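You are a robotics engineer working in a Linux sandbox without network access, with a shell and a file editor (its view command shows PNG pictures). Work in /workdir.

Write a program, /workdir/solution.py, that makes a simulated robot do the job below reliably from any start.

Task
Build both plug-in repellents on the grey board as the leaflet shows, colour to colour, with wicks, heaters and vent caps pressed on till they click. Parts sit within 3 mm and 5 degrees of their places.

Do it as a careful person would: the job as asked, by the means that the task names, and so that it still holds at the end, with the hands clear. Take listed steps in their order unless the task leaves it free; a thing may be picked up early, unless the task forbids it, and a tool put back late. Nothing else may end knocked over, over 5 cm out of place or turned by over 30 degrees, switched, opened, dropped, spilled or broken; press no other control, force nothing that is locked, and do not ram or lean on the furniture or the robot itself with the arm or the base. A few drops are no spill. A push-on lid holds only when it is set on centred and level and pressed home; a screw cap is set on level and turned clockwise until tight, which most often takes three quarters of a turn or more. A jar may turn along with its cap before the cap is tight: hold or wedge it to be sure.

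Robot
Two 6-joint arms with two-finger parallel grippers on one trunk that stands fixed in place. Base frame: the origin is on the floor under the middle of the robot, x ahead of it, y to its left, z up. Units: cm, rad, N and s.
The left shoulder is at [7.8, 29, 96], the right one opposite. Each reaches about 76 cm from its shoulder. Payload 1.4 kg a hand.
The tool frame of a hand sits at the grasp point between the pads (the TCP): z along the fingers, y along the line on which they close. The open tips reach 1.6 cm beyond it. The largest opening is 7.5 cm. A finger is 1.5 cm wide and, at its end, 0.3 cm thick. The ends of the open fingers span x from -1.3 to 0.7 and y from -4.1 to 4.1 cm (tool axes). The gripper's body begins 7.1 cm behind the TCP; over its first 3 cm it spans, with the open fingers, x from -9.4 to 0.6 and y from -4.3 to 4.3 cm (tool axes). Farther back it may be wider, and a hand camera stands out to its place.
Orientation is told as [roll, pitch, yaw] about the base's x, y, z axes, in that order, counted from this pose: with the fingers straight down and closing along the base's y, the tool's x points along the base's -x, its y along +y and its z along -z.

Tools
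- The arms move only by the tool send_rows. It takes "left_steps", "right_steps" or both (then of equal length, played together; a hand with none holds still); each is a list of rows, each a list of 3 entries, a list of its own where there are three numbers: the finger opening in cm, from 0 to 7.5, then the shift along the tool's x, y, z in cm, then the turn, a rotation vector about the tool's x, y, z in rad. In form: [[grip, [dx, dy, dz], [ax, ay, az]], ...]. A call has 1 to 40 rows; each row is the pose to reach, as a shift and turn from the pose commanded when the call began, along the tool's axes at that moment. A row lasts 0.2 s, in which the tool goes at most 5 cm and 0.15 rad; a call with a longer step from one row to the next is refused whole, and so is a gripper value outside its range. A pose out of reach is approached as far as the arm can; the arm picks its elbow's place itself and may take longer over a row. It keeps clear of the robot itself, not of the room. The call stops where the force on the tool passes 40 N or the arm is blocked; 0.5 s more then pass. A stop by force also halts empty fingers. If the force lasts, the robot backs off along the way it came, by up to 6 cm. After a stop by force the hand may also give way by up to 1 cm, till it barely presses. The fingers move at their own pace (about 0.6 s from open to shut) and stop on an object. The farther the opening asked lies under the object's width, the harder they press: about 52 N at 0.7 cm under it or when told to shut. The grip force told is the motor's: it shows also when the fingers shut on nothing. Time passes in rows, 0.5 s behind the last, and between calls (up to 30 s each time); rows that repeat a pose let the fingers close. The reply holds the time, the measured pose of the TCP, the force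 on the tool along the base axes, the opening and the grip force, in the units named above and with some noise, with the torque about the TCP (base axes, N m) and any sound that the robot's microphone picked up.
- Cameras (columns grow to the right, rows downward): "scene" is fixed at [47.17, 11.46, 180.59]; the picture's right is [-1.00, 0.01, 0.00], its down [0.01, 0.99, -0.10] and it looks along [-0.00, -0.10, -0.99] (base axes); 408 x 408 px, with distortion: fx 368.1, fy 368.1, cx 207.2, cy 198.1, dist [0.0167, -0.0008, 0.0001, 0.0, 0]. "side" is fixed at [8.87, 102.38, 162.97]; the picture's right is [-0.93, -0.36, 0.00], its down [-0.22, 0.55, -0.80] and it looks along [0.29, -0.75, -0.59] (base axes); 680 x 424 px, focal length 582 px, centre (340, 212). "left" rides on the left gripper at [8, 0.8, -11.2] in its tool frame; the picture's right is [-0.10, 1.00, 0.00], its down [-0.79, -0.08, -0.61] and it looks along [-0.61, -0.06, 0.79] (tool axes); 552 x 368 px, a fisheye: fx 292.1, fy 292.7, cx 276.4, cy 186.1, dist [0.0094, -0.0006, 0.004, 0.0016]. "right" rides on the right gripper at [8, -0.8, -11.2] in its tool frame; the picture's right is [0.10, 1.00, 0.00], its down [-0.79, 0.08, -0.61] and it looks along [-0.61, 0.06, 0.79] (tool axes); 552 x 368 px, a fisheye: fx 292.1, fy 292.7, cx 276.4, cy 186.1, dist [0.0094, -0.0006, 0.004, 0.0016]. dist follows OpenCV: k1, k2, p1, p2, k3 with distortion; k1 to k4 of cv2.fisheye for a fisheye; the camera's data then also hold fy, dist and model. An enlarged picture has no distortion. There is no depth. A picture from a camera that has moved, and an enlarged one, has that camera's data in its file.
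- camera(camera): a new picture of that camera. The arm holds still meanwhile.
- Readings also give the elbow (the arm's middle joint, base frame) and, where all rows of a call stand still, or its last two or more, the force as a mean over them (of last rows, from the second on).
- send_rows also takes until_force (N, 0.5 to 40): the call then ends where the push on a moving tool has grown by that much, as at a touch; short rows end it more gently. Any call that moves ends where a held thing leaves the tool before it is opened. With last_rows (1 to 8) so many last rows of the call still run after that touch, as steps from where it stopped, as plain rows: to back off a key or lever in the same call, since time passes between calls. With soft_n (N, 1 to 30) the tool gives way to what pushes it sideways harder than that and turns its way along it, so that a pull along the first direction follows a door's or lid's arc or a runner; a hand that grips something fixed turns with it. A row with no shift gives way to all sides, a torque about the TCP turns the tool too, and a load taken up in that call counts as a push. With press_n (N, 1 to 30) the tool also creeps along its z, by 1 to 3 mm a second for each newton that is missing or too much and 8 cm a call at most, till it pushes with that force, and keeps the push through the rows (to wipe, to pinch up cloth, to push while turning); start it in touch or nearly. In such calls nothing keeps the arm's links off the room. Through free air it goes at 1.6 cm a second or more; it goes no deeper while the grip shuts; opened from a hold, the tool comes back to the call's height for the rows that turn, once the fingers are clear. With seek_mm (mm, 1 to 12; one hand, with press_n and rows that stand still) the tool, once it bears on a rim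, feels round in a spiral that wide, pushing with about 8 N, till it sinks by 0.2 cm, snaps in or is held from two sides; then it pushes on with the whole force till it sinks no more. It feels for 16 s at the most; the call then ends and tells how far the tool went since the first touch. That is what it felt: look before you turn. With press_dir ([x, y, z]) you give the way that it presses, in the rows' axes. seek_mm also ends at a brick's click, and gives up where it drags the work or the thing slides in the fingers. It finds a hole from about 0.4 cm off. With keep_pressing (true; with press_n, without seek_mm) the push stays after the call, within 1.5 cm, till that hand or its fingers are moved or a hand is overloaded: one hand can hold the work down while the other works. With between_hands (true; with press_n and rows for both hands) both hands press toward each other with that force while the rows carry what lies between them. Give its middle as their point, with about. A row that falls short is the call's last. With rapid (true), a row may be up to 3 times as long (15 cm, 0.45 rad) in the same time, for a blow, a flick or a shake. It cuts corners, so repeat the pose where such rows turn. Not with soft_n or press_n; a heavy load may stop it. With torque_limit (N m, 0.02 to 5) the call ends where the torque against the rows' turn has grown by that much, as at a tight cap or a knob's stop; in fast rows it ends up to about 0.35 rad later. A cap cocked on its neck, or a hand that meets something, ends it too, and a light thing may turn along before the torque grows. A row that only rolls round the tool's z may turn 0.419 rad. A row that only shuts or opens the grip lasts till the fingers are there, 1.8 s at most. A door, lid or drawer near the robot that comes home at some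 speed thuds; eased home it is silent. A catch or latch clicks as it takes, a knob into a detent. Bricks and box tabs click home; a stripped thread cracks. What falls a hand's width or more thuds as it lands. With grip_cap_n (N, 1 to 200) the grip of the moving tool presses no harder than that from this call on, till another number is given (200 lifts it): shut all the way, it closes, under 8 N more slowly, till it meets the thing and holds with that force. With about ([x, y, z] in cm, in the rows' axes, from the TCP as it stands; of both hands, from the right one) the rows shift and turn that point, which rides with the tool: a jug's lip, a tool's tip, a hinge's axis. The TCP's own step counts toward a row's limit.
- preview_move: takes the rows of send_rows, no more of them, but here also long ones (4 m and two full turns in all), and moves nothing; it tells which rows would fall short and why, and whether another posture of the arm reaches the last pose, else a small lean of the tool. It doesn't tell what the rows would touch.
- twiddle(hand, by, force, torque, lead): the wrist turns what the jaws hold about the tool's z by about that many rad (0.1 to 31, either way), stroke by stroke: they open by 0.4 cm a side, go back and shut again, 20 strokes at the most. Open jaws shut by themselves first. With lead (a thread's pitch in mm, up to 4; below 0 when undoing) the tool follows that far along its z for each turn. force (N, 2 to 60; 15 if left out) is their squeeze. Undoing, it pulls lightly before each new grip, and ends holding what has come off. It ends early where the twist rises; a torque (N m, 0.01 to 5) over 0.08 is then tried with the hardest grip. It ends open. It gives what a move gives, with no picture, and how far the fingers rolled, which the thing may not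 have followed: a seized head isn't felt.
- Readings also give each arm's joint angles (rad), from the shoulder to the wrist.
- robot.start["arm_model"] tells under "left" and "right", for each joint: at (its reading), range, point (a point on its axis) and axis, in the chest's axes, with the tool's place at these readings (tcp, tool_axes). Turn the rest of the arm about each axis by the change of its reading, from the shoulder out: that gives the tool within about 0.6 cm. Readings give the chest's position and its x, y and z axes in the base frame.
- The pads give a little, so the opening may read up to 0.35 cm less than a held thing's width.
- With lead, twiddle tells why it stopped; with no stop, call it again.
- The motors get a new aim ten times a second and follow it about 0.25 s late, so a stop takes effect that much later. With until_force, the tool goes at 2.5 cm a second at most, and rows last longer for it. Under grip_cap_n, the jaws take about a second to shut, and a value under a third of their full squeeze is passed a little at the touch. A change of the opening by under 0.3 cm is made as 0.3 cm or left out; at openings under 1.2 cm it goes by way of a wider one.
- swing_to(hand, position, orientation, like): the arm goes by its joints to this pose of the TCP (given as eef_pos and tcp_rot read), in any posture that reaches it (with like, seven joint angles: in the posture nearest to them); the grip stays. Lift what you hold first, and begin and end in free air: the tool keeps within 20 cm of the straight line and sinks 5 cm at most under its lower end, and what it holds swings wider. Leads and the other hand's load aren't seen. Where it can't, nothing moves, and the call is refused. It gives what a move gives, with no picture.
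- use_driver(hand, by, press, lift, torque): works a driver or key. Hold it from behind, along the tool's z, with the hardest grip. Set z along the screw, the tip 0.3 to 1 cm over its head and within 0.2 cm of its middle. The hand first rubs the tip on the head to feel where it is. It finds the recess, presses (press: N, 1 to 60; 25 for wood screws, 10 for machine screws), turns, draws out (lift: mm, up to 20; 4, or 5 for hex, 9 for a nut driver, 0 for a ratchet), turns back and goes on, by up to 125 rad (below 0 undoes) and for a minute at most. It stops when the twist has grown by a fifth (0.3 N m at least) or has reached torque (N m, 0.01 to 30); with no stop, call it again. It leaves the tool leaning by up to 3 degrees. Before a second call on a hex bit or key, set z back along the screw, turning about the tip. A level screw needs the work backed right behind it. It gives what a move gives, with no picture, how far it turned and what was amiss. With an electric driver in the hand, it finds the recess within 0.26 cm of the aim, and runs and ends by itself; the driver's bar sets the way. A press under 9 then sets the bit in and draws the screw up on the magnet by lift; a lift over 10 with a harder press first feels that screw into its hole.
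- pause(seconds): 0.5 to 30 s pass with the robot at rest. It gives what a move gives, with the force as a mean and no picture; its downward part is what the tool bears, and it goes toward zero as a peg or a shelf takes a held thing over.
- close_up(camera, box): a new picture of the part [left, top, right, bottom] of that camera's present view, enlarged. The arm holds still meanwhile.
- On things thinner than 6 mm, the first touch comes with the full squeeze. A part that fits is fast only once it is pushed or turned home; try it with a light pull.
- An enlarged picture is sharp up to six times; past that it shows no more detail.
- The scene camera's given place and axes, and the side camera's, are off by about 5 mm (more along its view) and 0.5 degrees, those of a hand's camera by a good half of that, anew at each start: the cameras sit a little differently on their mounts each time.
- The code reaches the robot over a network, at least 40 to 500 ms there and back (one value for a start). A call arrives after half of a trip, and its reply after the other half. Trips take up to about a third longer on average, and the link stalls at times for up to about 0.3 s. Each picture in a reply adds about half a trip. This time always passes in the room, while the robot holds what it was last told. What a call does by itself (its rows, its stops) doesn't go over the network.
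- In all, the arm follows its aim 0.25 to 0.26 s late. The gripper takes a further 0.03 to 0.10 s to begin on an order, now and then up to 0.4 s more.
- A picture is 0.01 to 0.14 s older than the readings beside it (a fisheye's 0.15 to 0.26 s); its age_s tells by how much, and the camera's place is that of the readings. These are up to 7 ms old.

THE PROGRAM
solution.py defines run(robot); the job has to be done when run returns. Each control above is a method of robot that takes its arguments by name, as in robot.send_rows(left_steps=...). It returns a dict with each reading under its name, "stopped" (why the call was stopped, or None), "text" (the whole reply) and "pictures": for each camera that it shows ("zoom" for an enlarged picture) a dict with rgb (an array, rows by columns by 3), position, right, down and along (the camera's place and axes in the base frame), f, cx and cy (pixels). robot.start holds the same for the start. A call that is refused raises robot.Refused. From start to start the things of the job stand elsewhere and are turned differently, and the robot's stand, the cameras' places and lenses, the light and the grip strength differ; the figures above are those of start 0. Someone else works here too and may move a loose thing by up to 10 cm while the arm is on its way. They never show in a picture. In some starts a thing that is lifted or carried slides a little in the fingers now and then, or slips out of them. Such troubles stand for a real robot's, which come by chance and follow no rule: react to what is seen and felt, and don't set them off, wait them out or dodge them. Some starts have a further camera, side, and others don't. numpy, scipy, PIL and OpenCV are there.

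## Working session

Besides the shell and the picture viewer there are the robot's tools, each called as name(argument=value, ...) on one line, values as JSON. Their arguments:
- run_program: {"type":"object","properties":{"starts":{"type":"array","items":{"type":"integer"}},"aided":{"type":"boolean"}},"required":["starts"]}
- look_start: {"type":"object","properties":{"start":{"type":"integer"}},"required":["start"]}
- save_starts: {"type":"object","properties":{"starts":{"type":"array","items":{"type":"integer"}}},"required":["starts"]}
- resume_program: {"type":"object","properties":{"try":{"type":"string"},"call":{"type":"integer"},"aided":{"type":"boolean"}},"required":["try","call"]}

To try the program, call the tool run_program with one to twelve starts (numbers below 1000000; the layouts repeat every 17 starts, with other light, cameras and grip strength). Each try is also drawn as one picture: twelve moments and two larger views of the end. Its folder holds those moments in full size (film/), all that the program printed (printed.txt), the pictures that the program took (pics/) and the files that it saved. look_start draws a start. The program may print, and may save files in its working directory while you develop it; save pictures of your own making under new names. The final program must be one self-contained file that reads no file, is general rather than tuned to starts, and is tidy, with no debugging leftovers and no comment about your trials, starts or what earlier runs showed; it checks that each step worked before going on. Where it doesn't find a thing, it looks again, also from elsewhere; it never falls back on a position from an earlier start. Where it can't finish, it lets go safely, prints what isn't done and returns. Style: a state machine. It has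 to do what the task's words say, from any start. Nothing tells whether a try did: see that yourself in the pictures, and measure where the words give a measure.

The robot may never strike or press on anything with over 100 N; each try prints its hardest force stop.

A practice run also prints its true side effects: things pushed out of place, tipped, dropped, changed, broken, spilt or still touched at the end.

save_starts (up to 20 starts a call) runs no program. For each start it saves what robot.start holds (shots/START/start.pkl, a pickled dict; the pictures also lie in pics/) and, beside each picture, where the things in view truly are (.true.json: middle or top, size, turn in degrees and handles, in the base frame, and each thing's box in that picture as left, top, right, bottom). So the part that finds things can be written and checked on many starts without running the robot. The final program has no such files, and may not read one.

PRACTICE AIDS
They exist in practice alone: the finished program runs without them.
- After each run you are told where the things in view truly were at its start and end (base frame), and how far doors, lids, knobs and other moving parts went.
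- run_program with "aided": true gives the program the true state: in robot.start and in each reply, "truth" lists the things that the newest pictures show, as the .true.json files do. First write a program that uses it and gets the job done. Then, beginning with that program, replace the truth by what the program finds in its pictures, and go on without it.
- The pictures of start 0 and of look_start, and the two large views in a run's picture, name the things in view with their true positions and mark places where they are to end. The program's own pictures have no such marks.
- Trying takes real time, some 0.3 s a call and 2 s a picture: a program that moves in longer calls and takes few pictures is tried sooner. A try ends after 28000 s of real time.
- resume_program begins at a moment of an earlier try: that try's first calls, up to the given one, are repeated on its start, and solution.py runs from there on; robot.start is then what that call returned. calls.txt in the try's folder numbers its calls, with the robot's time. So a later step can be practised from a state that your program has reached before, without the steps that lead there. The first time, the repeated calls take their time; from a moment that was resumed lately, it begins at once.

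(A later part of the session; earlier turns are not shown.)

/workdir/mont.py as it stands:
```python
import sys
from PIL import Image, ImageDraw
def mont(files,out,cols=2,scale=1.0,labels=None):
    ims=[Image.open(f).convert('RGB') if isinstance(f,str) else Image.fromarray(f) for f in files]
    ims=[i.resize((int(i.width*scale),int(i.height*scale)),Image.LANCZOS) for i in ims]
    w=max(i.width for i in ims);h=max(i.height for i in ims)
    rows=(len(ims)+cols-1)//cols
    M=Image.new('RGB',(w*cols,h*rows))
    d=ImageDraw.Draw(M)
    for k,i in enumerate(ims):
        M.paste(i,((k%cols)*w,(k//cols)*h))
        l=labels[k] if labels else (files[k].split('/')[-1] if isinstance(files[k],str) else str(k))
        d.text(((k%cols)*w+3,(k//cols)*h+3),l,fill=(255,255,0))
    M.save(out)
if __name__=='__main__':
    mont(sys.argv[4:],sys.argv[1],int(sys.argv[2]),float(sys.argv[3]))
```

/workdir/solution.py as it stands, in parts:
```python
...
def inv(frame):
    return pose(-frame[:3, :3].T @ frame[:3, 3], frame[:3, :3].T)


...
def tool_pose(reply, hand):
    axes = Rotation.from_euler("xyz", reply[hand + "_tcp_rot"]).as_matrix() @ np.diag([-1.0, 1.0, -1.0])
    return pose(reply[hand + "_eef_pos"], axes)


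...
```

resume_program(try="010_start2", call=100)

```text
start 2: the program ran to its end; ended at 173 s after 3 calls; force stops 0; side effects: rb wick1 is still touched; picture: runs/014_start2/film.png
truly, at the start (base frame, cm): repellent board middle [44.3, 5.0, 77.2], turned -90.0 degrees; refill bottle middle [33.9, 19.4, 76.7], turned -159.0 degrees; refill bottle middle [54.5, -26.0, 76.7], turned 179.0 degrees; wick plug middle [30.0, -7.5, 75.1], turned -121.0 degrees; orange heater middle [45.5, 28.2, 79.7], turned -93.0 degrees; orange vent cap middle [51.1, 36.1, 74.8], turned -68.0 degrees; wick plug middle [44.9, -24.9, 75.1], turned 175.0 degrees; blue heater middle [46.4, -16.3, 79.7], turned -98.0 degrees; blue vent cap middle [27.2, 3.5, 74.8], turned -151.0 degrees; pink gift box lid flap middle [39.3, -55.2, 74.1], turned to 0.0 degrees (shut 90.0, open 0.0); pink gift box left lid wing middle [29.0, -63.8, 74.1], turned to 0.0 degrees (shut 90.0, open 0.0); pink gift box lid middle [39.3, -64.0, 74.1], turned to 0.0 degrees (shut 90.0, open 0.0); pink gift box left back ear middle [28.0, -73.4, 74.1], turned to 0.0 degrees (shut 90.0, open 0.0); parts block middle [42.3, 28.4, 76.3], turned -93.0 degrees; pink gift box right lid wing middle [49.6, -63.8, 74.1], turned to 0.0 degrees (shut 90.0, open 0.0); pink gift box back wall middle [39.3, -73.3, 74.1], turned to -0.0 degrees (shut 90.0, open 0.0)
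truly, at the end (base frame, cm): repellent board middle [44.3, 5.0, 77.2], turned -90.0 degrees; refill bottle middle [42.3, 10.4, 77.9], turned -157.0 degrees; refill bottle middle [42.2, -0.5, 77.9], turned 177.0 degrees; wick plug middle [30.0, -7.5, 75.1], turned -121.0 degrees; orange heater middle [45.5, 28.2, 79.7], turned -93.0 degrees; orange vent cap middle [51.1, 36.1, 74.8], turned -68.0 degrees; wick plug middle [42.3, -0.5, 80.1], turned 141.0 degrees; blue heater middle [46.4, -16.3, 79.7], turned -98.0 degrees; blue vent cap middle [27.2, 3.5, 74.8], turned -151.0 degrees; parts block middle [43.3, -15.8, 76.3], turned -98.0 degrees; leaflet middle [63.6, 2.3, 87.3], turned -89.0 degrees; parts block middle [42.3, 28.4, 76.3], turned -93.0 degrees
truly, parts that move: pink gift box lid flap turns from 90 (shut) to 0 (open) degrees: 0 at the start, 0 to 0 on the way, 0 at the end; pink gift box left lid wing turns from 90 (shut) to 0 (open) degrees: 0 at the start, 0 to 0 on the way, 0 at the end; pink gift box lid turns from 90 (shut) to 0 (open) degrees: 0 at the start, 0 to 0 on the way, 0 at the end; pink gift box left back ear turns from 90 (shut) to 0 (open) degrees: 0 at the start, 0 to 0 on the way, 0 at the end; pink gift box right lid wing turns from 90 (shut) to 0 (open) degrees: 0 at the start, 0 to 0 on the way, 0 at the end; pink gift box back wall turns from 90 (shut) to 0 (open) degrees: -0 at the start, -0 to -0 on the way, -0 at the end
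seek 169.3 [ 0.01 -0.07 -0.2 ] [-0.15 -0.09  8.44] 0.82 None None None
['clock: 169.3', "right joints allow a turn about the tool's z of: [2.094, -2.094]", 'the right tool went since the first touch: [-0.02, 0.01, 0.0]']
press 171.5 [-0.04 -0.01 -0.39] [-0.18 -0.53 19.86] 0.82 None None None
up 172.6 [-0.29 -0.19  1.16] [ 1.   0.6 -0.3] 0.82 None None None
```

```bash
cd /workdir && cat > x4.py <<'E'
def run(robot):
    np.set_printoptions(precision=2, suppress=True, linewidth=200)
    h='right'; r=robot.start; T0=tool_pose(r,h); print(T0[:3,1])
    def show(tag,r):
        T=tool_pose(r,h); print(tag, f"{r['clock']:.1f}", (inv(T0)@T)[:3,3], np.array(r.get(h+'_mean force',r[h+'_wrist_force'])), r[h+'_finger_gap'], r['stopped'], r.get('heard'), r.get('stops so far')); return r
    def pic(n): cv2.imwrite(f'w{n}.png',robot.close_up(camera=h,box=[200,110,350,260])['pictures']['zoom']['rgb'][...,::-1])
    pic(0)
    for i,y in enumerate((0.5,-1.0,1.0,-1.0,0.5)):
        show('y',robot.send_rows(right_steps=[[0.9,[0,y*p,0],[0,0,0]] for p in (0.5,1,1)])); pic(i+1)
E
cat src/*.py x4.py > solution.py
```

```text
(no output)
```

resume_program(try="010_start2", call=99)

```text
start 2: the program ran to its end; ended at 158 s after 11 calls; force stops 0; side effects: rb wick1 is still touched; picture: runs/015_start2/film.png
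truly, at the start (base frame, cm): repellent board middle [44.3, 5.0, 77.2], turned -90.0 degrees; refill bottle middle [33.9, 19.4, 76.7], turned -159.0 degrees; refill bottle middle [54.5, -26.0, 76.7], turned 179.0 degrees; wick plug middle [30.0, -7.5, 75.1], turned -121.0 degrees; orange heater middle [45.5, 28.2, 79.7], turned -93.0 degrees; orange vent cap middle [51.1, 36.1, 74.8], turned -68.0 degrees; wick plug middle [44.9, -24.9, 75.1], turned 175.0 degrees; blue heater middle [46.4, -16.3, 79.7], turned -98.0 degrees; blue vent cap middle [27.2, 3.5, 74.8], turned -151.0 degrees; pink gift box lid flap middle [39.3, -55.2, 74.1], turned to 0.0 degrees (shut 90.0, open 0.0); pink gift box left lid wing middle [29.0, -63.8, 74.1], turned to 0.0 degrees (shut 90.0, open 0.0); pink gift box lid middle [39.3, -64.0, 74.1], turned to 0.0 degrees (shut 90.0, open 0.0); pink gift box left back ear middle [28.0, -73.4, 74.1], turned to 0.0 degrees (shut 90.0, open 0.0); parts block middle [42.3, 28.4, 76.3], turned -93.0 degrees; pink gift box right lid wing middle [49.6, -63.8, 74.1], turned to 0.0 degrees (shut 90.0, open 0.0); pink gift box back wall middle [39.3, -73.3, 74.1], turned to -0.0 degrees (shut 90.0, open 0.0)
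truly, at the end (base frame, cm): repellent board middle [44.3, 5.0, 77.2], turned -90.0 degrees; refill bottle middle [42.3, 10.4, 77.9], turned -157.0 degrees; refill bottle middle [42.2, -0.6, 77.9], turned 177.0 degrees; wick plug middle [30.0, -7.5, 75.1], turned -121.0 degrees; orange heater middle [45.5, 28.2, 79.7], turned -93.0 degrees; orange vent cap middle [51.1, 36.1, 74.8], turned -68.0 degrees; wick plug middle [42.2, -0.7, 79.6], turned 94.0 degrees; blue heater middle [46.4, -16.3, 79.7], turned -98.0 degrees; blue vent cap middle [27.2, 3.5, 74.8], turned -151.0 degrees; parts block middle [43.3, -15.8, 76.3], turned -98.0 degrees; leaflet middle [63.6, 2.3, 87.3], turned -89.0 degrees; parts block middle [42.3, 28.4, 76.3], turned -93.0 degrees
truly, parts that move: pink gift box lid flap turns from 90 (shut) to 0 (open) degrees: 0 at the start, 0 to 0 on the way, 0 at the end; pink gift box left lid wing turns from 90 (shut) to 0 (open) degrees: 0 at the start, 0 to 0 on the way, 0 at the end; pink gift box lid turns from 90 (shut) to 0 (open) degrees: 0 at the start, 0 to 0 on the way, 0 at the end; pink gift box left back ear turns from 90 (shut) to 0 (open) degrees: 0 at the start, 0 to 0 on the way, 0 at the end; pink gift box right lid wing turns from 90 (shut) to 0 (open) degrees: 0 at the start, 0 to 0 on the way, 0 at the end; pink gift box back wall turns from 90 (shut) to 0 (open) degrees: -0 at the start, -0 to -0 on the way, -0 at the end
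[-0.63  0.78  0.02]
y 151.9 [0.07 0.41 0.05] [1.1 0.9 0.1] 0.82 None None None
y 153.4 [-0.14 -0.46 -0.06] [-0.6 -1.2  0.2] 0.82 None None None
y 154.9 [-0.01  0.44  0.03] [ 0.4 -0.7  0.8] 0.82 None None None
y 156.4 [ 0.07 -0.43  0.09] [0.2 1.1 0.2] 0.82 None None None
y 157.8 [-0.   -0.09  0.04] [0.8 0.4 1.2] 0.82 None None None
```

```bash
cd /workdir && python3 mont.py v/a.png 3 0.7 runs/015_start2/w?.png
```

```text
(no output)
```

View /workdir/v/a.png

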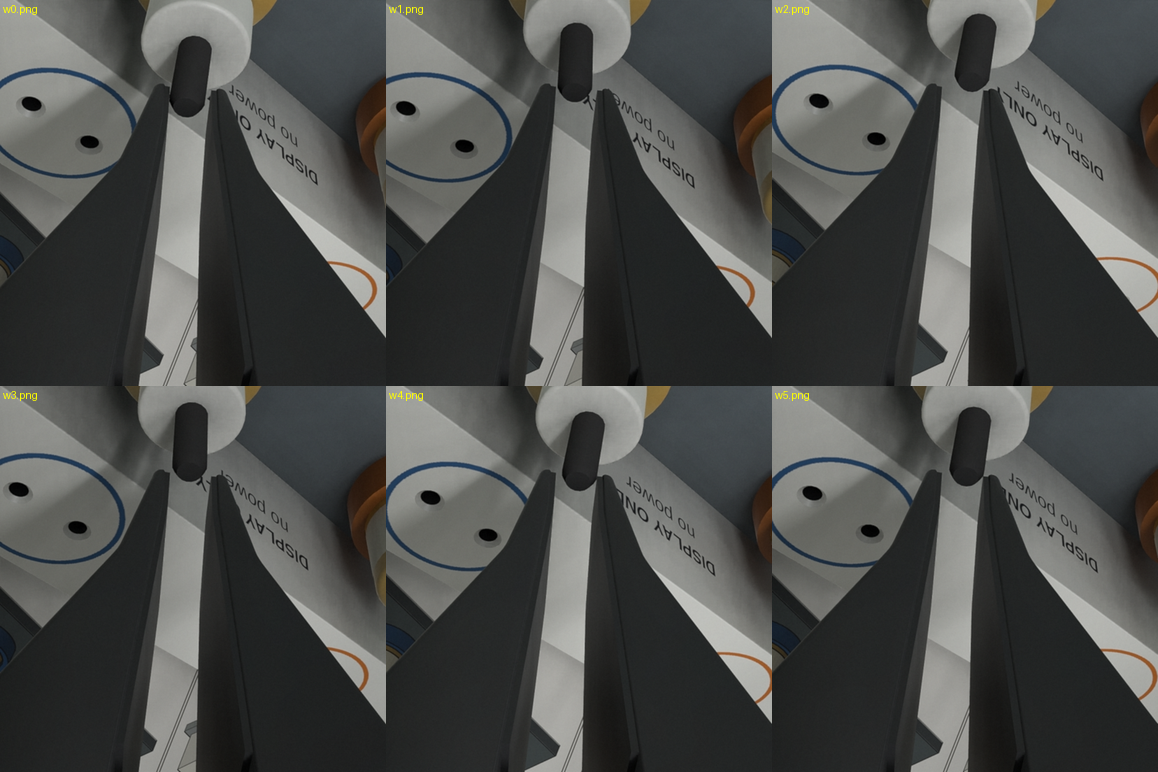

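```bash
cd /workdir && ls && wc -l src/*.py && cat build.sh && cat src/a_base.py
```

```text
__pycache__
ba.py
build.sh
c1.py
c2.py
c3.py
dv.py
h_dev.py
h_survey.py
k1.py
lay.py
mont.py
p1.py
pics
pm.py
runs
shots
solution.py
src
start0
t1.py
t2.py
t3.py
t4.py
t5.py
t6.py
top.py
tr.py
v
x1.py
x2.py
x3.py
x4.py
  130 src/a_base.py
  101 src/b_shape.py
  186 src/c_view.py
  191 src/d_parts.py
  135 src/e_find.py
  178 src/f_plan.py
  137 src/g_arm.py
  111 src/h_room.py
  283 src/i_job.py
 1452 total
#!/bin/sh
# ./build.sh | ./build.sh final | ./build.sh FOLDER CALL [experiment.py]
cd /workdir
if [ "$1" = final ]; then cat src/*.py | grep -v '# DEV$' > solution.py
elif [ -n "$1" ]; then (cat src/*.py h_dev.py; echo "RESUME = ('$1', $2)"; [ -n "$3" ] && cat $3) > solution.py
else (cat src/*.py h_dev.py; echo "RESUME = None") > solution.py; fi
python3 -m py_compile solution.py
import collections
import functools
import itertools
import math

import cv2
import numpy as np
from scipy.spatial import ConvexHull
from scipy.spatial.transform import Rotation

X, Y, Z = np.eye(3)
HANDS = ("left", "right")


# ---------------------------------------------------------------- rigid poses

def turn(vector):
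    return cv2.Rodrigues(np.asarray(vector, float))[0]


def turn_of(matrix):
    return Rotation.from_matrix(matrix[:3, :3]).as_rotvec()


def pose(position=(0, 0, 0), axes=None):
    out = np.eye(4)
    out[:3, 3] = position
    if axes is not None:
        out[:3, :3] = axes
    return out


def spin(vector):
    return pose(axes=turn(vector))


def inv(frame):
    return pose(-frame[:3, :3].T @ frame[:3, 3], frame[:3, :3].T)


def apply(frame, points):
    return np.asarray(points, float) @ frame[:3, :3].T + frame[:3, 3]


def placed(frames, points):
    return np.einsum("...ij,pj->...pi", frames[..., :3, :3], points) + frames[..., None, :3, 3]


def unit(vector):
    vector = np.asarray(vector, float)
    return vector / np.maximum(np.linalg.norm(vector, axis=-1, keepdims=True), 1e-12)


def shifted(frame, shift):
    return pose(frame[:3, 3] + shift, frame[:3, :3])


def hand_axes(heading, tilt):
    """Tool axes with the fingers leaning from straight down towards the heading, away from the camera."""
    return turn(Z * heading) @ turn(-Y * tilt) @ np.diag([-1.0, 1.0, -1.0])


# ---------------------------------------------------------------- arm kinematics

BASE = {"left": np.array([6.0, 30.0, 96.0]), "right": np.array([6.0, -30.0, 96.0])}
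SIGN = {"left": -1.0, "right": 1.0}
SHOULDER, UPPER, FORE, FORE_BEND, WRIST = 2.0, 26.4, 25.224, 0.2402, 7.38
WRIST_IN_TOOL = np.array([-4.39, 0.0, -16.65])
LOW = np.array([-2.58, -1.535, 0.24, -1.535, -1.535, -2.059])
HIGH = np.array([2.58, 2.059, 3.054, 1.535, 1.535, 2.059])
STIFFNESS = np.array([200.0, 350.0, 230.0, 15.0, 15.0, 9.0])


def forward(hand, q):
    """Tool poses for one or many rows of joint angles: heading, shoulder, elbow, wrist pitch, wrist yaw, roll."""
    rows = np.atleast_2d(q)
    pitch = rows[:, 1:4].sum(1)
    axes = (Rotation.from_euler("ZYX", np.c_[rows[:, 0], pitch, rows[:, 4]])
            * Rotation.from_rotvec(rows[:, 5:] * Z)).as_matrix()
    tools = np.tile(np.eye(4), (len(rows), 1, 1))
    tools[:, :3, :3], tools[:, :3, 3] = axes, arm_points(hand, rows)[:, -1] - axes @ WRIST_IN_TOOL
    return tools.reshape(*np.shape(q)[:-1], 4, 4)


def arm_points(hand, q):
    """Two points along the forearm, the wrist's pitch joint and its yaw joint."""
    angles = np.stack([q[..., 1], q[..., 1] + q[..., 2] - FORE_BEND, q[..., 1:4].sum(-1)], -1)
    lengths = np.array([[UPPER, FORE * part, WRIST * end] for part, end in ((0.4, 0), (0.7, 0), (1, 0), (1, 1))]).T
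    reach, rise = SHOULDER + np.sin(angles) @ lengths, np.cos(angles) @ lengths
    return BASE[hand] + np.stack([reach * np.cos(q[..., :1]), reach * np.sin(q[..., :1]), rise], -1)


def bend_to(reach, rise):
    """The shoulder and elbow angles that put the wrist's pitch joint there."""
    bend = np.arccos(np.clip((reach ** 2 + rise ** 2 - UPPER ** 2 - FORE ** 2) / (2 * UPPER * FORE), -1, 1))
    return np.arctan2(reach, rise) - np.arctan2(FORE * np.sin(bend), UPPER + FORE * np.cos(bend)), bend + FORE_BEND


def inverse(hand, tools):
    """Joint angles for one or many tool poses, and how far (rad) they stay from the arm's limits."""
    axes = tools[..., :3, :3]
    wrist = tools[..., :3, 3] + axes @ WRIST_IN_TOOL - BASE[hand]
    heading = np.arctan2(wrist[..., 1], wrist[..., 0])
    cos, sin = np.cos(heading), np.sin(heading)
    ahead = cos[..., None] * axes[..., 0, :] + sin[..., None] * axes[..., 1, :]
    aside = -sin[..., None] * axes[..., 0, :] + cos[..., None] * axes[..., 1, :]
    pitch = np.mod(np.arctan2(ahead[..., 2], axes[..., 2, 2]) + 0.8, 2 * np.pi) - 0.8
    yaw = -np.arcsin(np.clip(aside[..., 2], -1, 1))
    roll = np.arctan2(aside[..., 0], aside[..., 1])
    reach = np.hypot(wrist[..., 0], wrist[..., 1]) - SHOULDER - WRIST * np.sin(pitch)
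    rise = wrist[..., 2] - WRIST * np.cos(pitch)
    shoulder, elbow = bend_to(reach, rise)
    q = np.stack([heading, shoulder, elbow, pitch - shoulder - elbow, yaw, roll], -1)
    room = np.minimum(q - LOW, HIGH - q)
    room[..., 2] = np.minimum((UPPER + FORE - np.hypot(reach, rise)) / 10.0, HIGH[2] - elbow)
    room[..., 4] -= 0.15
    return q, room.min(-1)


def yielding(hand, tool, point, force):
    """The step, in the tool's frame, by which a force (N) at a point of the tool bends the soft joints."""
    q = inverse(hand, tool)[0]
    here, local = forward(hand, q), apply(inv(tool), point)
    slopes = (placed(forward(hand, q + 1e-4 * np.eye(6)), local[None])[:, 0] - apply(here, local)) / 1e-2
    return inv(here) @ forward(hand, q + slopes @ force / STIFFNESS)


def tool_pose(reply, hand):
    axes = Rotation.from_euler("xyz", reply[hand + "_tcp_rot"]).as_matrix() @ np.diag([-1.0, 1.0, -1.0])
    return pose(reply[hand + "_eef_pos"], axes)
```

```bash
cd /workdir && cat src/b_shape.py src/c_view.py
```

```text
# ---------------------------------------------------------------- shapes that can be ray-cast and outlined

PALETTE = {"table": (105, 135, 115), "white": (172, 176, 174), "plate": (62, 70, 78), "grey": (72, 80, 86),
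           "black": (33, 34, 33), "orange": (150, 85, 38), "blue": (44, 78, 118), "amber": (130, 108, 52),
           "wood": (135, 103, 62), "steel": (130, 130, 130), "hole": (22, 22, 22), "ink": (60, 60, 60),
           "unknown": (100, 105, 105)}
PAINT = {name: index for index, name in enumerate(PALETTE)}
TONES = np.log(np.array(list(PALETTE.values()), float) + 8.0)
CORNERS = np.array([[x, y, z] for x in (0, 1) for y in (0, 1) for z in (0, 1)])


class Shape:
    """A rigid model made of turned profiles and convex blocks, in its own frame (cm)."""

    def __init__(self):
        self.cones = np.zeros((0, 8))
        self.blocks = []
        self.marks = np.zeros((0, 7))

    def lathe(self, profile, centre=(0.0, 0.0), samples=40):
        """Profile rows are (radius, height, paint up to the next row, trust in the circle at this row)."""
        angle = np.arange(samples) * 2 * np.pi / samples
        out = np.stack([np.cos(angle), np.sin(angle), 0 * angle], 1)
        for (r0, z0, paint, trust), following in zip(profile, profile[1:] + [None]):
            if following:
                self.cones = np.vstack([self.cones, [*centre, r0, z0, *following[:2], PAINT[paint], 1.0]])
            if trust:
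                ring = np.c_[out * r0 + [*centre, z0], np.cross(Z, out), np.full(samples, trust)]
                self.marks = np.vstack([self.marks, ring[::1 if r0 > 0.7 else 2 if r0 > 0.35 else 4]])
        return self

    def line(self, start, end, trust, samples):
        start, end = np.asarray(start, float), np.asarray(end, float)
        part = (np.arange(samples)[:, None] + 0.5) / samples
        rows = np.c_[start + part * (end - start), np.tile([*unit(end - start), trust], (samples, 1))]
        self.marks = np.vstack([self.marks, rows])
        return self

    def block(self, points, paint):
        """The convex hull of the points."""
        planes = np.unique(ConvexHull(points).equations.round(5), axis=0)
        self.blocks.append((planes, PAINT[paint], np.asarray(points, float)))
        return self

    def box(self, low, high, paint, trust=1.0, samples=(12, 12, 4)):
        points = np.asarray(low) + CORNERS * (np.asarray(high) - low)
        for index, corner in enumerate(CORNERS):
            for axis in np.flatnonzero(corner == 0):
                self.line(points[index], points[index + (4, 2, 1)[axis]], trust, samples[axis])
        return self.block(points, paint)

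    def outline(self, eye):
        """Edge samples (point, tangent, trust), with the silhouettes of the turned faces seen from eye."""
        cx, cy, r0, z0, r1, z1 = self.cones[np.abs(self.cones[:, 3] - self.cones[:, 5]) > 0.25, :6].T
        away = np.hypot(eye[0] - cx, eye[1] - cy)
        ratio = (r0 + (r1 - r0) / (z1 - z0) * (eye[2] - z0)) / np.maximum(away, 1e-6)
        rows = [self.marks]
        for side in (-1, 1):
            angle = np.arctan2(eye[1] - cy, eye[0] - cx) + side * np.arccos(np.clip(ratio, -1, 1))
            start = np.stack([cx + r0 * np.cos(angle), cy + r0 * np.sin(angle), z0], 1)
            end = np.stack([cx + r1 * np.cos(angle), cy + r1 * np.sin(angle), z1], 1)
            count = np.clip(np.round(np.abs(z1 - z0) * 4), 2, 14).astype(int)
            which = np.repeat(np.arange(len(count)), count)
            part = ((np.arange(len(which)) - (np.cumsum(count) - count)[which] + 0.5) / count[which])[:, None]
            rows.append(np.c_[(start[which] + part * (end - start)[which]), unit(end - start)[which],
                              np.abs(ratio[which]) < 1])
        return np.vstack(rows)

    def cast(self, eye, rays):
        """Depth, paint and normal of the first face that each unit ray from eye meets."""
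        depth, paint, normal = np.full(len(rays), np.inf), np.zeros(len(rays), int), np.zeros((len(rays), 3))
        dx, dy, dz = rays.T[:, :, None]
        with np.errstate(divide="ignore", invalid="ignore"):
            if len(self.cones):
                cx, cy, r0, z0, r1, z1, paints, _ = self.cones.T
                ox, oy, oz = eye[0] - cx, eye[1] - cy, eye[2] - z0
                flat = np.abs(z1 - z0) < 1e-6
                slope = np.where(flat, 0.0, (r1 - r0) / (z1 - z0))
                a = dx ** 2 + dy ** 2 - (slope * dz) ** 2
                b = ox * dx + oy * dy - (r0 + slope * oz) * slope * dz
                root = np.sqrt(b ** 2 - a * (ox ** 2 + oy ** 2 - (r0 + slope * oz) ** 2))
                hits = -oz / dz
                radius = np.hypot(ox + hits * dx, oy + hits * dy)
                hits = np.where(flat & (hits > 0) & ((radius - r0) * (radius - r1) <= 0), hits, np.inf)
                for t in ((-b - root) / a, (-b + root) / a):
                    z = oz + t * dz
                    hits = np.where(~flat & (t > 0) & (z * (z - z1 + z0) <= 0) & (t < hits), t, hits)
                first = hits.argmin(1)
                depth, paint = hits.min(1), paints[first].astype(int)
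                out = (eye + np.minimum(depth, 1e3)[:, None] * rays)[:, :2] - self.cones[first, :2]
                normal = np.where(flat[first, None], Z, unit(np.c_[unit(out), -slope[first]]))
            for planes, colour, _ in self.blocks:
                speed = rays @ planes[:, :3].T
                t = -(planes[:, :3] @ eye + planes[:, 3]) / speed
                enter = np.where(speed < 0, t, -np.inf)
                near = enter.max(1)
                hit = (near < np.where(speed >= 0, t, np.inf).min(1)) & (near > 0) & (near < depth)
                depth[hit], paint[hit], normal[hit] = near[hit], colour, planes[enter.argmax(1)[hit], :3]
        return depth, paint, normal * -np.sign((normal * rays).sum(1))[:, None]


# ---------------------------------------------------------------- fitting shapes to pictures

TABLE_Z = 74.0


class View:
    """An undistorted picture with the camera's pose (x right, y down, z along the view)."""

    def __init__(self, picture, camera=None):
        axes = np.array([picture["right"], picture["down"], picture["along"]], float).T
        self.camera = pose(picture["position"], Rotation.from_matrix(axes).as_matrix()) if camera is None else camera
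        self.f = float(picture["f"])
        self.centre = np.array([picture["cx"], picture["cy"]], float) - 0.5
        self.rgb = np.asarray(picture["rgb"], np.float32)
        self.size = np.array(self.rgb.shape[1::-1])
        self.blurred = {}

    def smooth(self, sigma):
        sigma = round(sigma, 1)
        if sigma not in self.blurred:
            self.blurred[sigma] = cv2.GaussianBlur(self.rgb, (0, 0), sigma)
        return self.blurred[sigma]

    def project(self, points):
        local = apply(inv(self.camera), points)
        return local[..., :2] / np.maximum(local[..., 2:], 0.1) * self.f + self.centre

    def rays(self, pixels):
        flat = (np.asarray(pixels, float) - self.centre) / self.f
        return unit(np.concatenate([flat, np.ones_like(flat[..., :1])], -1)) @ self.camera[:3, :3].T

    def on_level(self, pixels, height):
        rays = self.rays(pixels)
        return self.camera[:3, 3] + rays * (height - self.camera[2, 3]) / np.minimum(rays[..., 2:], -1e-3)

    def inside(self, pixels, margin=2):
        return ((pixels >= margin) & (pixels <= self.size - 1 - margin)).all(-1)

    def cast(self, bodies, pixels):
        """What a list of (shape, pose) shows at these pixels: depth, paint, normal."""
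        eye, rays = self.camera[:3, 3], self.rays(pixels)
        depth, paint = np.full(len(rays), np.inf), np.full(len(rays), PAINT["table"])
        normal = np.tile(Z, (len(rays), 1))
        for shape, frame in bodies:
            d, p, n = shape.cast(apply(inv(frame), eye), rays @ frame[:3, :3])
            hit = d < depth
            depth[hit], paint[hit], normal[hit] = d[hit], p[hit], n[hit] @ frame[:3, :3].T
        return depth, paint, normal


def sample(image, pixels):
    pixels = pixels.astype(np.float32)
    return cv2.remap(image, pixels[..., 0], pixels[..., 1], cv2.INTER_LINEAR, borderMode=cv2.BORDER_REPLICATE)


class Edges:
    """The visible edge samples of a posed shape, with the change of colour to expect across each."""

    def __init__(self, view, shape, frame, others=(), gap=1.2):
        eye = view.camera[:3, 3]
        rows = shape.outline(apply(inv(frame), eye))
        points = apply(frame, rows[:, :3])
        pixels = view.project(points)
        index = np.flatnonzero((rows[:, 6] > 0) & view.inside(pixels, 3))
        points, pixels = points[index], pixels[index]
        across = unit(view.project(points + 0.01 * rows[index, 3:6] @ frame[:3, :3].T) - pixels)[:, ::-1] * [1, -1]
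        sides = np.r_[pixels - gap * across, pixels + gap * across]
        depth, paint, normal = view.cast([(shape, frame), *others], sides)
        depth, paint, normal = depth.reshape(2, -1), paint.reshape(2, -1), normal.reshape(2, -1, 3)
        distance = np.linalg.norm(points - eye, axis=1)
        slack = 0.12 + np.sqrt(5 * gap * distance / view.f)
        free = view.cast([(shape, frame), *others], pixels)[0] > distance - 0.08
        seen = free & (np.abs(depth.min(0) - distance) < slack)
        step = (paint[0] != paint[1]) | ((normal[0] * normal[1]).sum(1) < 0.8)
        shade = 0.22 * np.clip(normal[..., 2] - 1, -2.0, 0)
        change = TONES[paint[1]] - TONES[paint[0]] + (shade[1] - shade[0])[:, None]
        keep = seen & step
        self.index, self.local = index[keep], rows[index[keep], :3]
        self.pixels, self.across, self.change = pixels[keep], across[keep], change[keep]
        self.plain = (paint[0] == paint[1])[keep]
        self.vague = (paint == PAINT["unknown"]).any(0)[keep]
        self.trust = rows[index[keep], 6] * np.where(self.plain, 0.6, 1.0)

    def __len__(self):
        return len(self.index)

    def agreement(self, change):
        """How well (0..1) changes of log colour, one row of them per sample, fit the expected ones."""
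        light, wanted = change.mean(-1), self.change.mean(-1)[:, None]
        hue, wanted_hue = change - light[..., None], (self.change - wanted)[:, None]
        size = np.linalg.norm(wanted_hue, axis=-1)
        along = (hue * wanted_hue).sum(-1) / np.maximum(size, 1e-6) ** 2
        stray = np.linalg.norm(hue - np.clip(along, 0, 1.4)[..., None] * wanted_hue, axis=-1)
        by_hue = np.clip(along / 0.5, -1, 1) * np.minimum(size / 0.2, 1)
        signed = np.clip(light * np.sign(wanted) / np.maximum(0.45 * np.abs(wanted), 0.1), -1, 1)
        sure = np.clip(np.abs(wanted) / 0.5, 0, 1)
        by_light = sure * signed + (1 - sure) * np.minimum(np.abs(light) / 0.15, 0.8)
        share = np.minimum(size / 0.3, 0.85)
        fit = np.clip(share * by_hue + (1 - share) * by_light, 0, 1)
        fit /= 1 + (stray / (0.12 + 0.3 * size + 0.15 * np.abs(light))) ** 4
        return np.where(self.vague[:, None], np.minimum(np.linalg.norm(change, axis=-1) / 0.4, 0.6), fit)


def slide(view, shape, frame, others, reach, grain):
    """Slides the outline over the picture by up to reach (cm); gives the best score and pose.

    grain (cm) is the step of the search, and about as much as the outline may be wrong in shape."""
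    edges = Edges(view, shape, frame, others)
    if len(edges) < 12:
        return 0.0, frame
    middle = apply(frame, edges.local.mean(0))
    scale = view.f / apply(inv(view.camera), middle)[2]
    step = max(grain * scale, 1.0)
    count = int(np.ceil(reach * scale / step))
    shifts = step * np.stack(np.meshgrid(*[np.arange(-count, count + 1)] * 2), -1).reshape(-1, 2)
    shifts = shifts[np.linalg.norm(shifts, axis=1) <= (count + 0.5) * step]
    image = np.log(view.smooth(0.5 * step) + 8.0)
    spots, side = edges.pixels[:, None] + shifts, step * edges.across[:, None]
    fit = edges.agreement(sample(image, spots + side) - sample(image, spots - side)) * view.inside(spots)
    scores = edges.trust @ fit / edges.trust.sum()
    best = (scores - 0.04 * (shifts ** 2).sum(1) / (reach * scale) ** 2).argmax()
    before, after = view.rays(view.project(middle) + [[0, 0], shifts[best]])
    swing = pose(view.camera[:3, 3]) @ spin(np.cross(before, after)) @ pose(-view.camera[:3, 3])
    return scores[best], swing @ frame


def find_edges(view, edges, reach):
    """For each sample, the offset (px) across the edge to the likeliest picture edge, and its likelihood."""
    step = max(reach / 10.0, 0.5)
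    half = max(int(round(1.6 / step)), 1)
    offsets = step * np.arange(-int(reach / step) - half - 1, int(reach / step) + half + 2)
    along = edges.across[:, None, ::-1] * [1, -1]
    spots = edges.pixels[:, None] + offsets[:, None] * edges.across[:, None]
    image = view.smooth(max(0.7, 0.6 * step))
    profile = sum(sample(image, spots + k * along) for k in (-1.5, 0, 1.5)) / 3
    slope = np.linalg.norm(profile[:, 2:] - profile[:, :-2], axis=-1)
    slope = slope[:, half - 1:slope.shape[1] - half + 1]
    logs = np.log(profile + 8.0)
    fit = edges.agreement(logs[:, 2 * half:] - logs[:, :-2 * half])[:, 1:-1]
    left, middle, right = slope[:, :-2], slope[:, 1:-1], slope[:, 2:]
    offsets = offsets[half + 1:-half - 1]
    fit = fit * ((middle >= left) & (middle > right)) * view.inside(spots[:, half + 1:-half - 1])
    rows = np.arange(len(fit))
    best = (fit * middle ** 0.3 * np.exp(-0.7 * (offsets / reach) ** 2)).argmax(1)
    left, middle, right = left[rows, best], middle[rows, best], right[rows, best]
    fine = 0.5 * (left - right) / np.minimum(left - 2 * middle + right, -1e-6)
    return offsets[best] + step * np.clip(fine, -1, 1), fit[rows, best]


def nudged(frame, twist, pivot):
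    return pose(pivot + twist[:3]) @ spin(twist[3:]) @ pose(-pivot) @ frame


def refine(view, shape, frame, others=(), prior=None, spread=(1.0, 0.08), reaches=(0.4, 0.25, 0.15, 0.08, 0.05)):
    """Fits the pose to the picture's edges. Gives the share of the outline that fits, and the pose.

    spread holds the standard deviations about the prior pose: of position and of angle, or of all six."""
    prior = frame if prior is None else prior
    stiffness = np.diag(1.0 / np.repeat(spread, 6 // len(spread)) ** 2)
    share = 0.0
    for reach in reaches:
        edges = Edges(view, shape, frame, others)
        if len(edges) < 12:
            return 0.0, frame
        middle = edges.local.mean(0)
        scale = view.f / apply(inv(view.camera) @ frame, middle)[2]
        reach = max(reach * scale, 2.0)
        offsets, fit = find_edges(view, edges, reach)
        targets = edges.pixels + offsets[:, None] * edges.across
        noise = max(0.12 * reach, 0.5)
        for width in (4.0, 2.5, 1.5, 1.5):
            points, pivot = apply(frame, edges.local), apply(frame, middle)
            local = apply(inv(view.camera), points)
            slope = np.c_[edges.across, -(edges.across * local[:, :2]).sum(1) / local[:, 2]] * view.f / local[:, 2:]
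            slope = slope @ view.camera[:3, :3].T
            jacobian = np.c_[slope, np.cross(points - pivot, slope)]
            error = ((targets - view.project(points)) * edges.across).sum(1)
            weight = edges.trust * fit / (1 + (error / (width * noise)) ** 2) ** 2 / (3 * noise) ** 2
            back = np.r_[apply(prior, middle) - pivot, turn_of(prior @ inv(frame))]
            twist = np.linalg.solve(jacobian.T * weight @ jacobian + stiffness,
                                    jacobian.T @ (weight * error) + stiffness @ back)
            frame = nudged(frame, twist, pivot)
        share = float(edges.trust @ (np.minimum(fit / 0.6, 1) * (np.abs(error) < 1.2 + 0.012 * scale)) / edges.trust.sum())
    return share, frame
```

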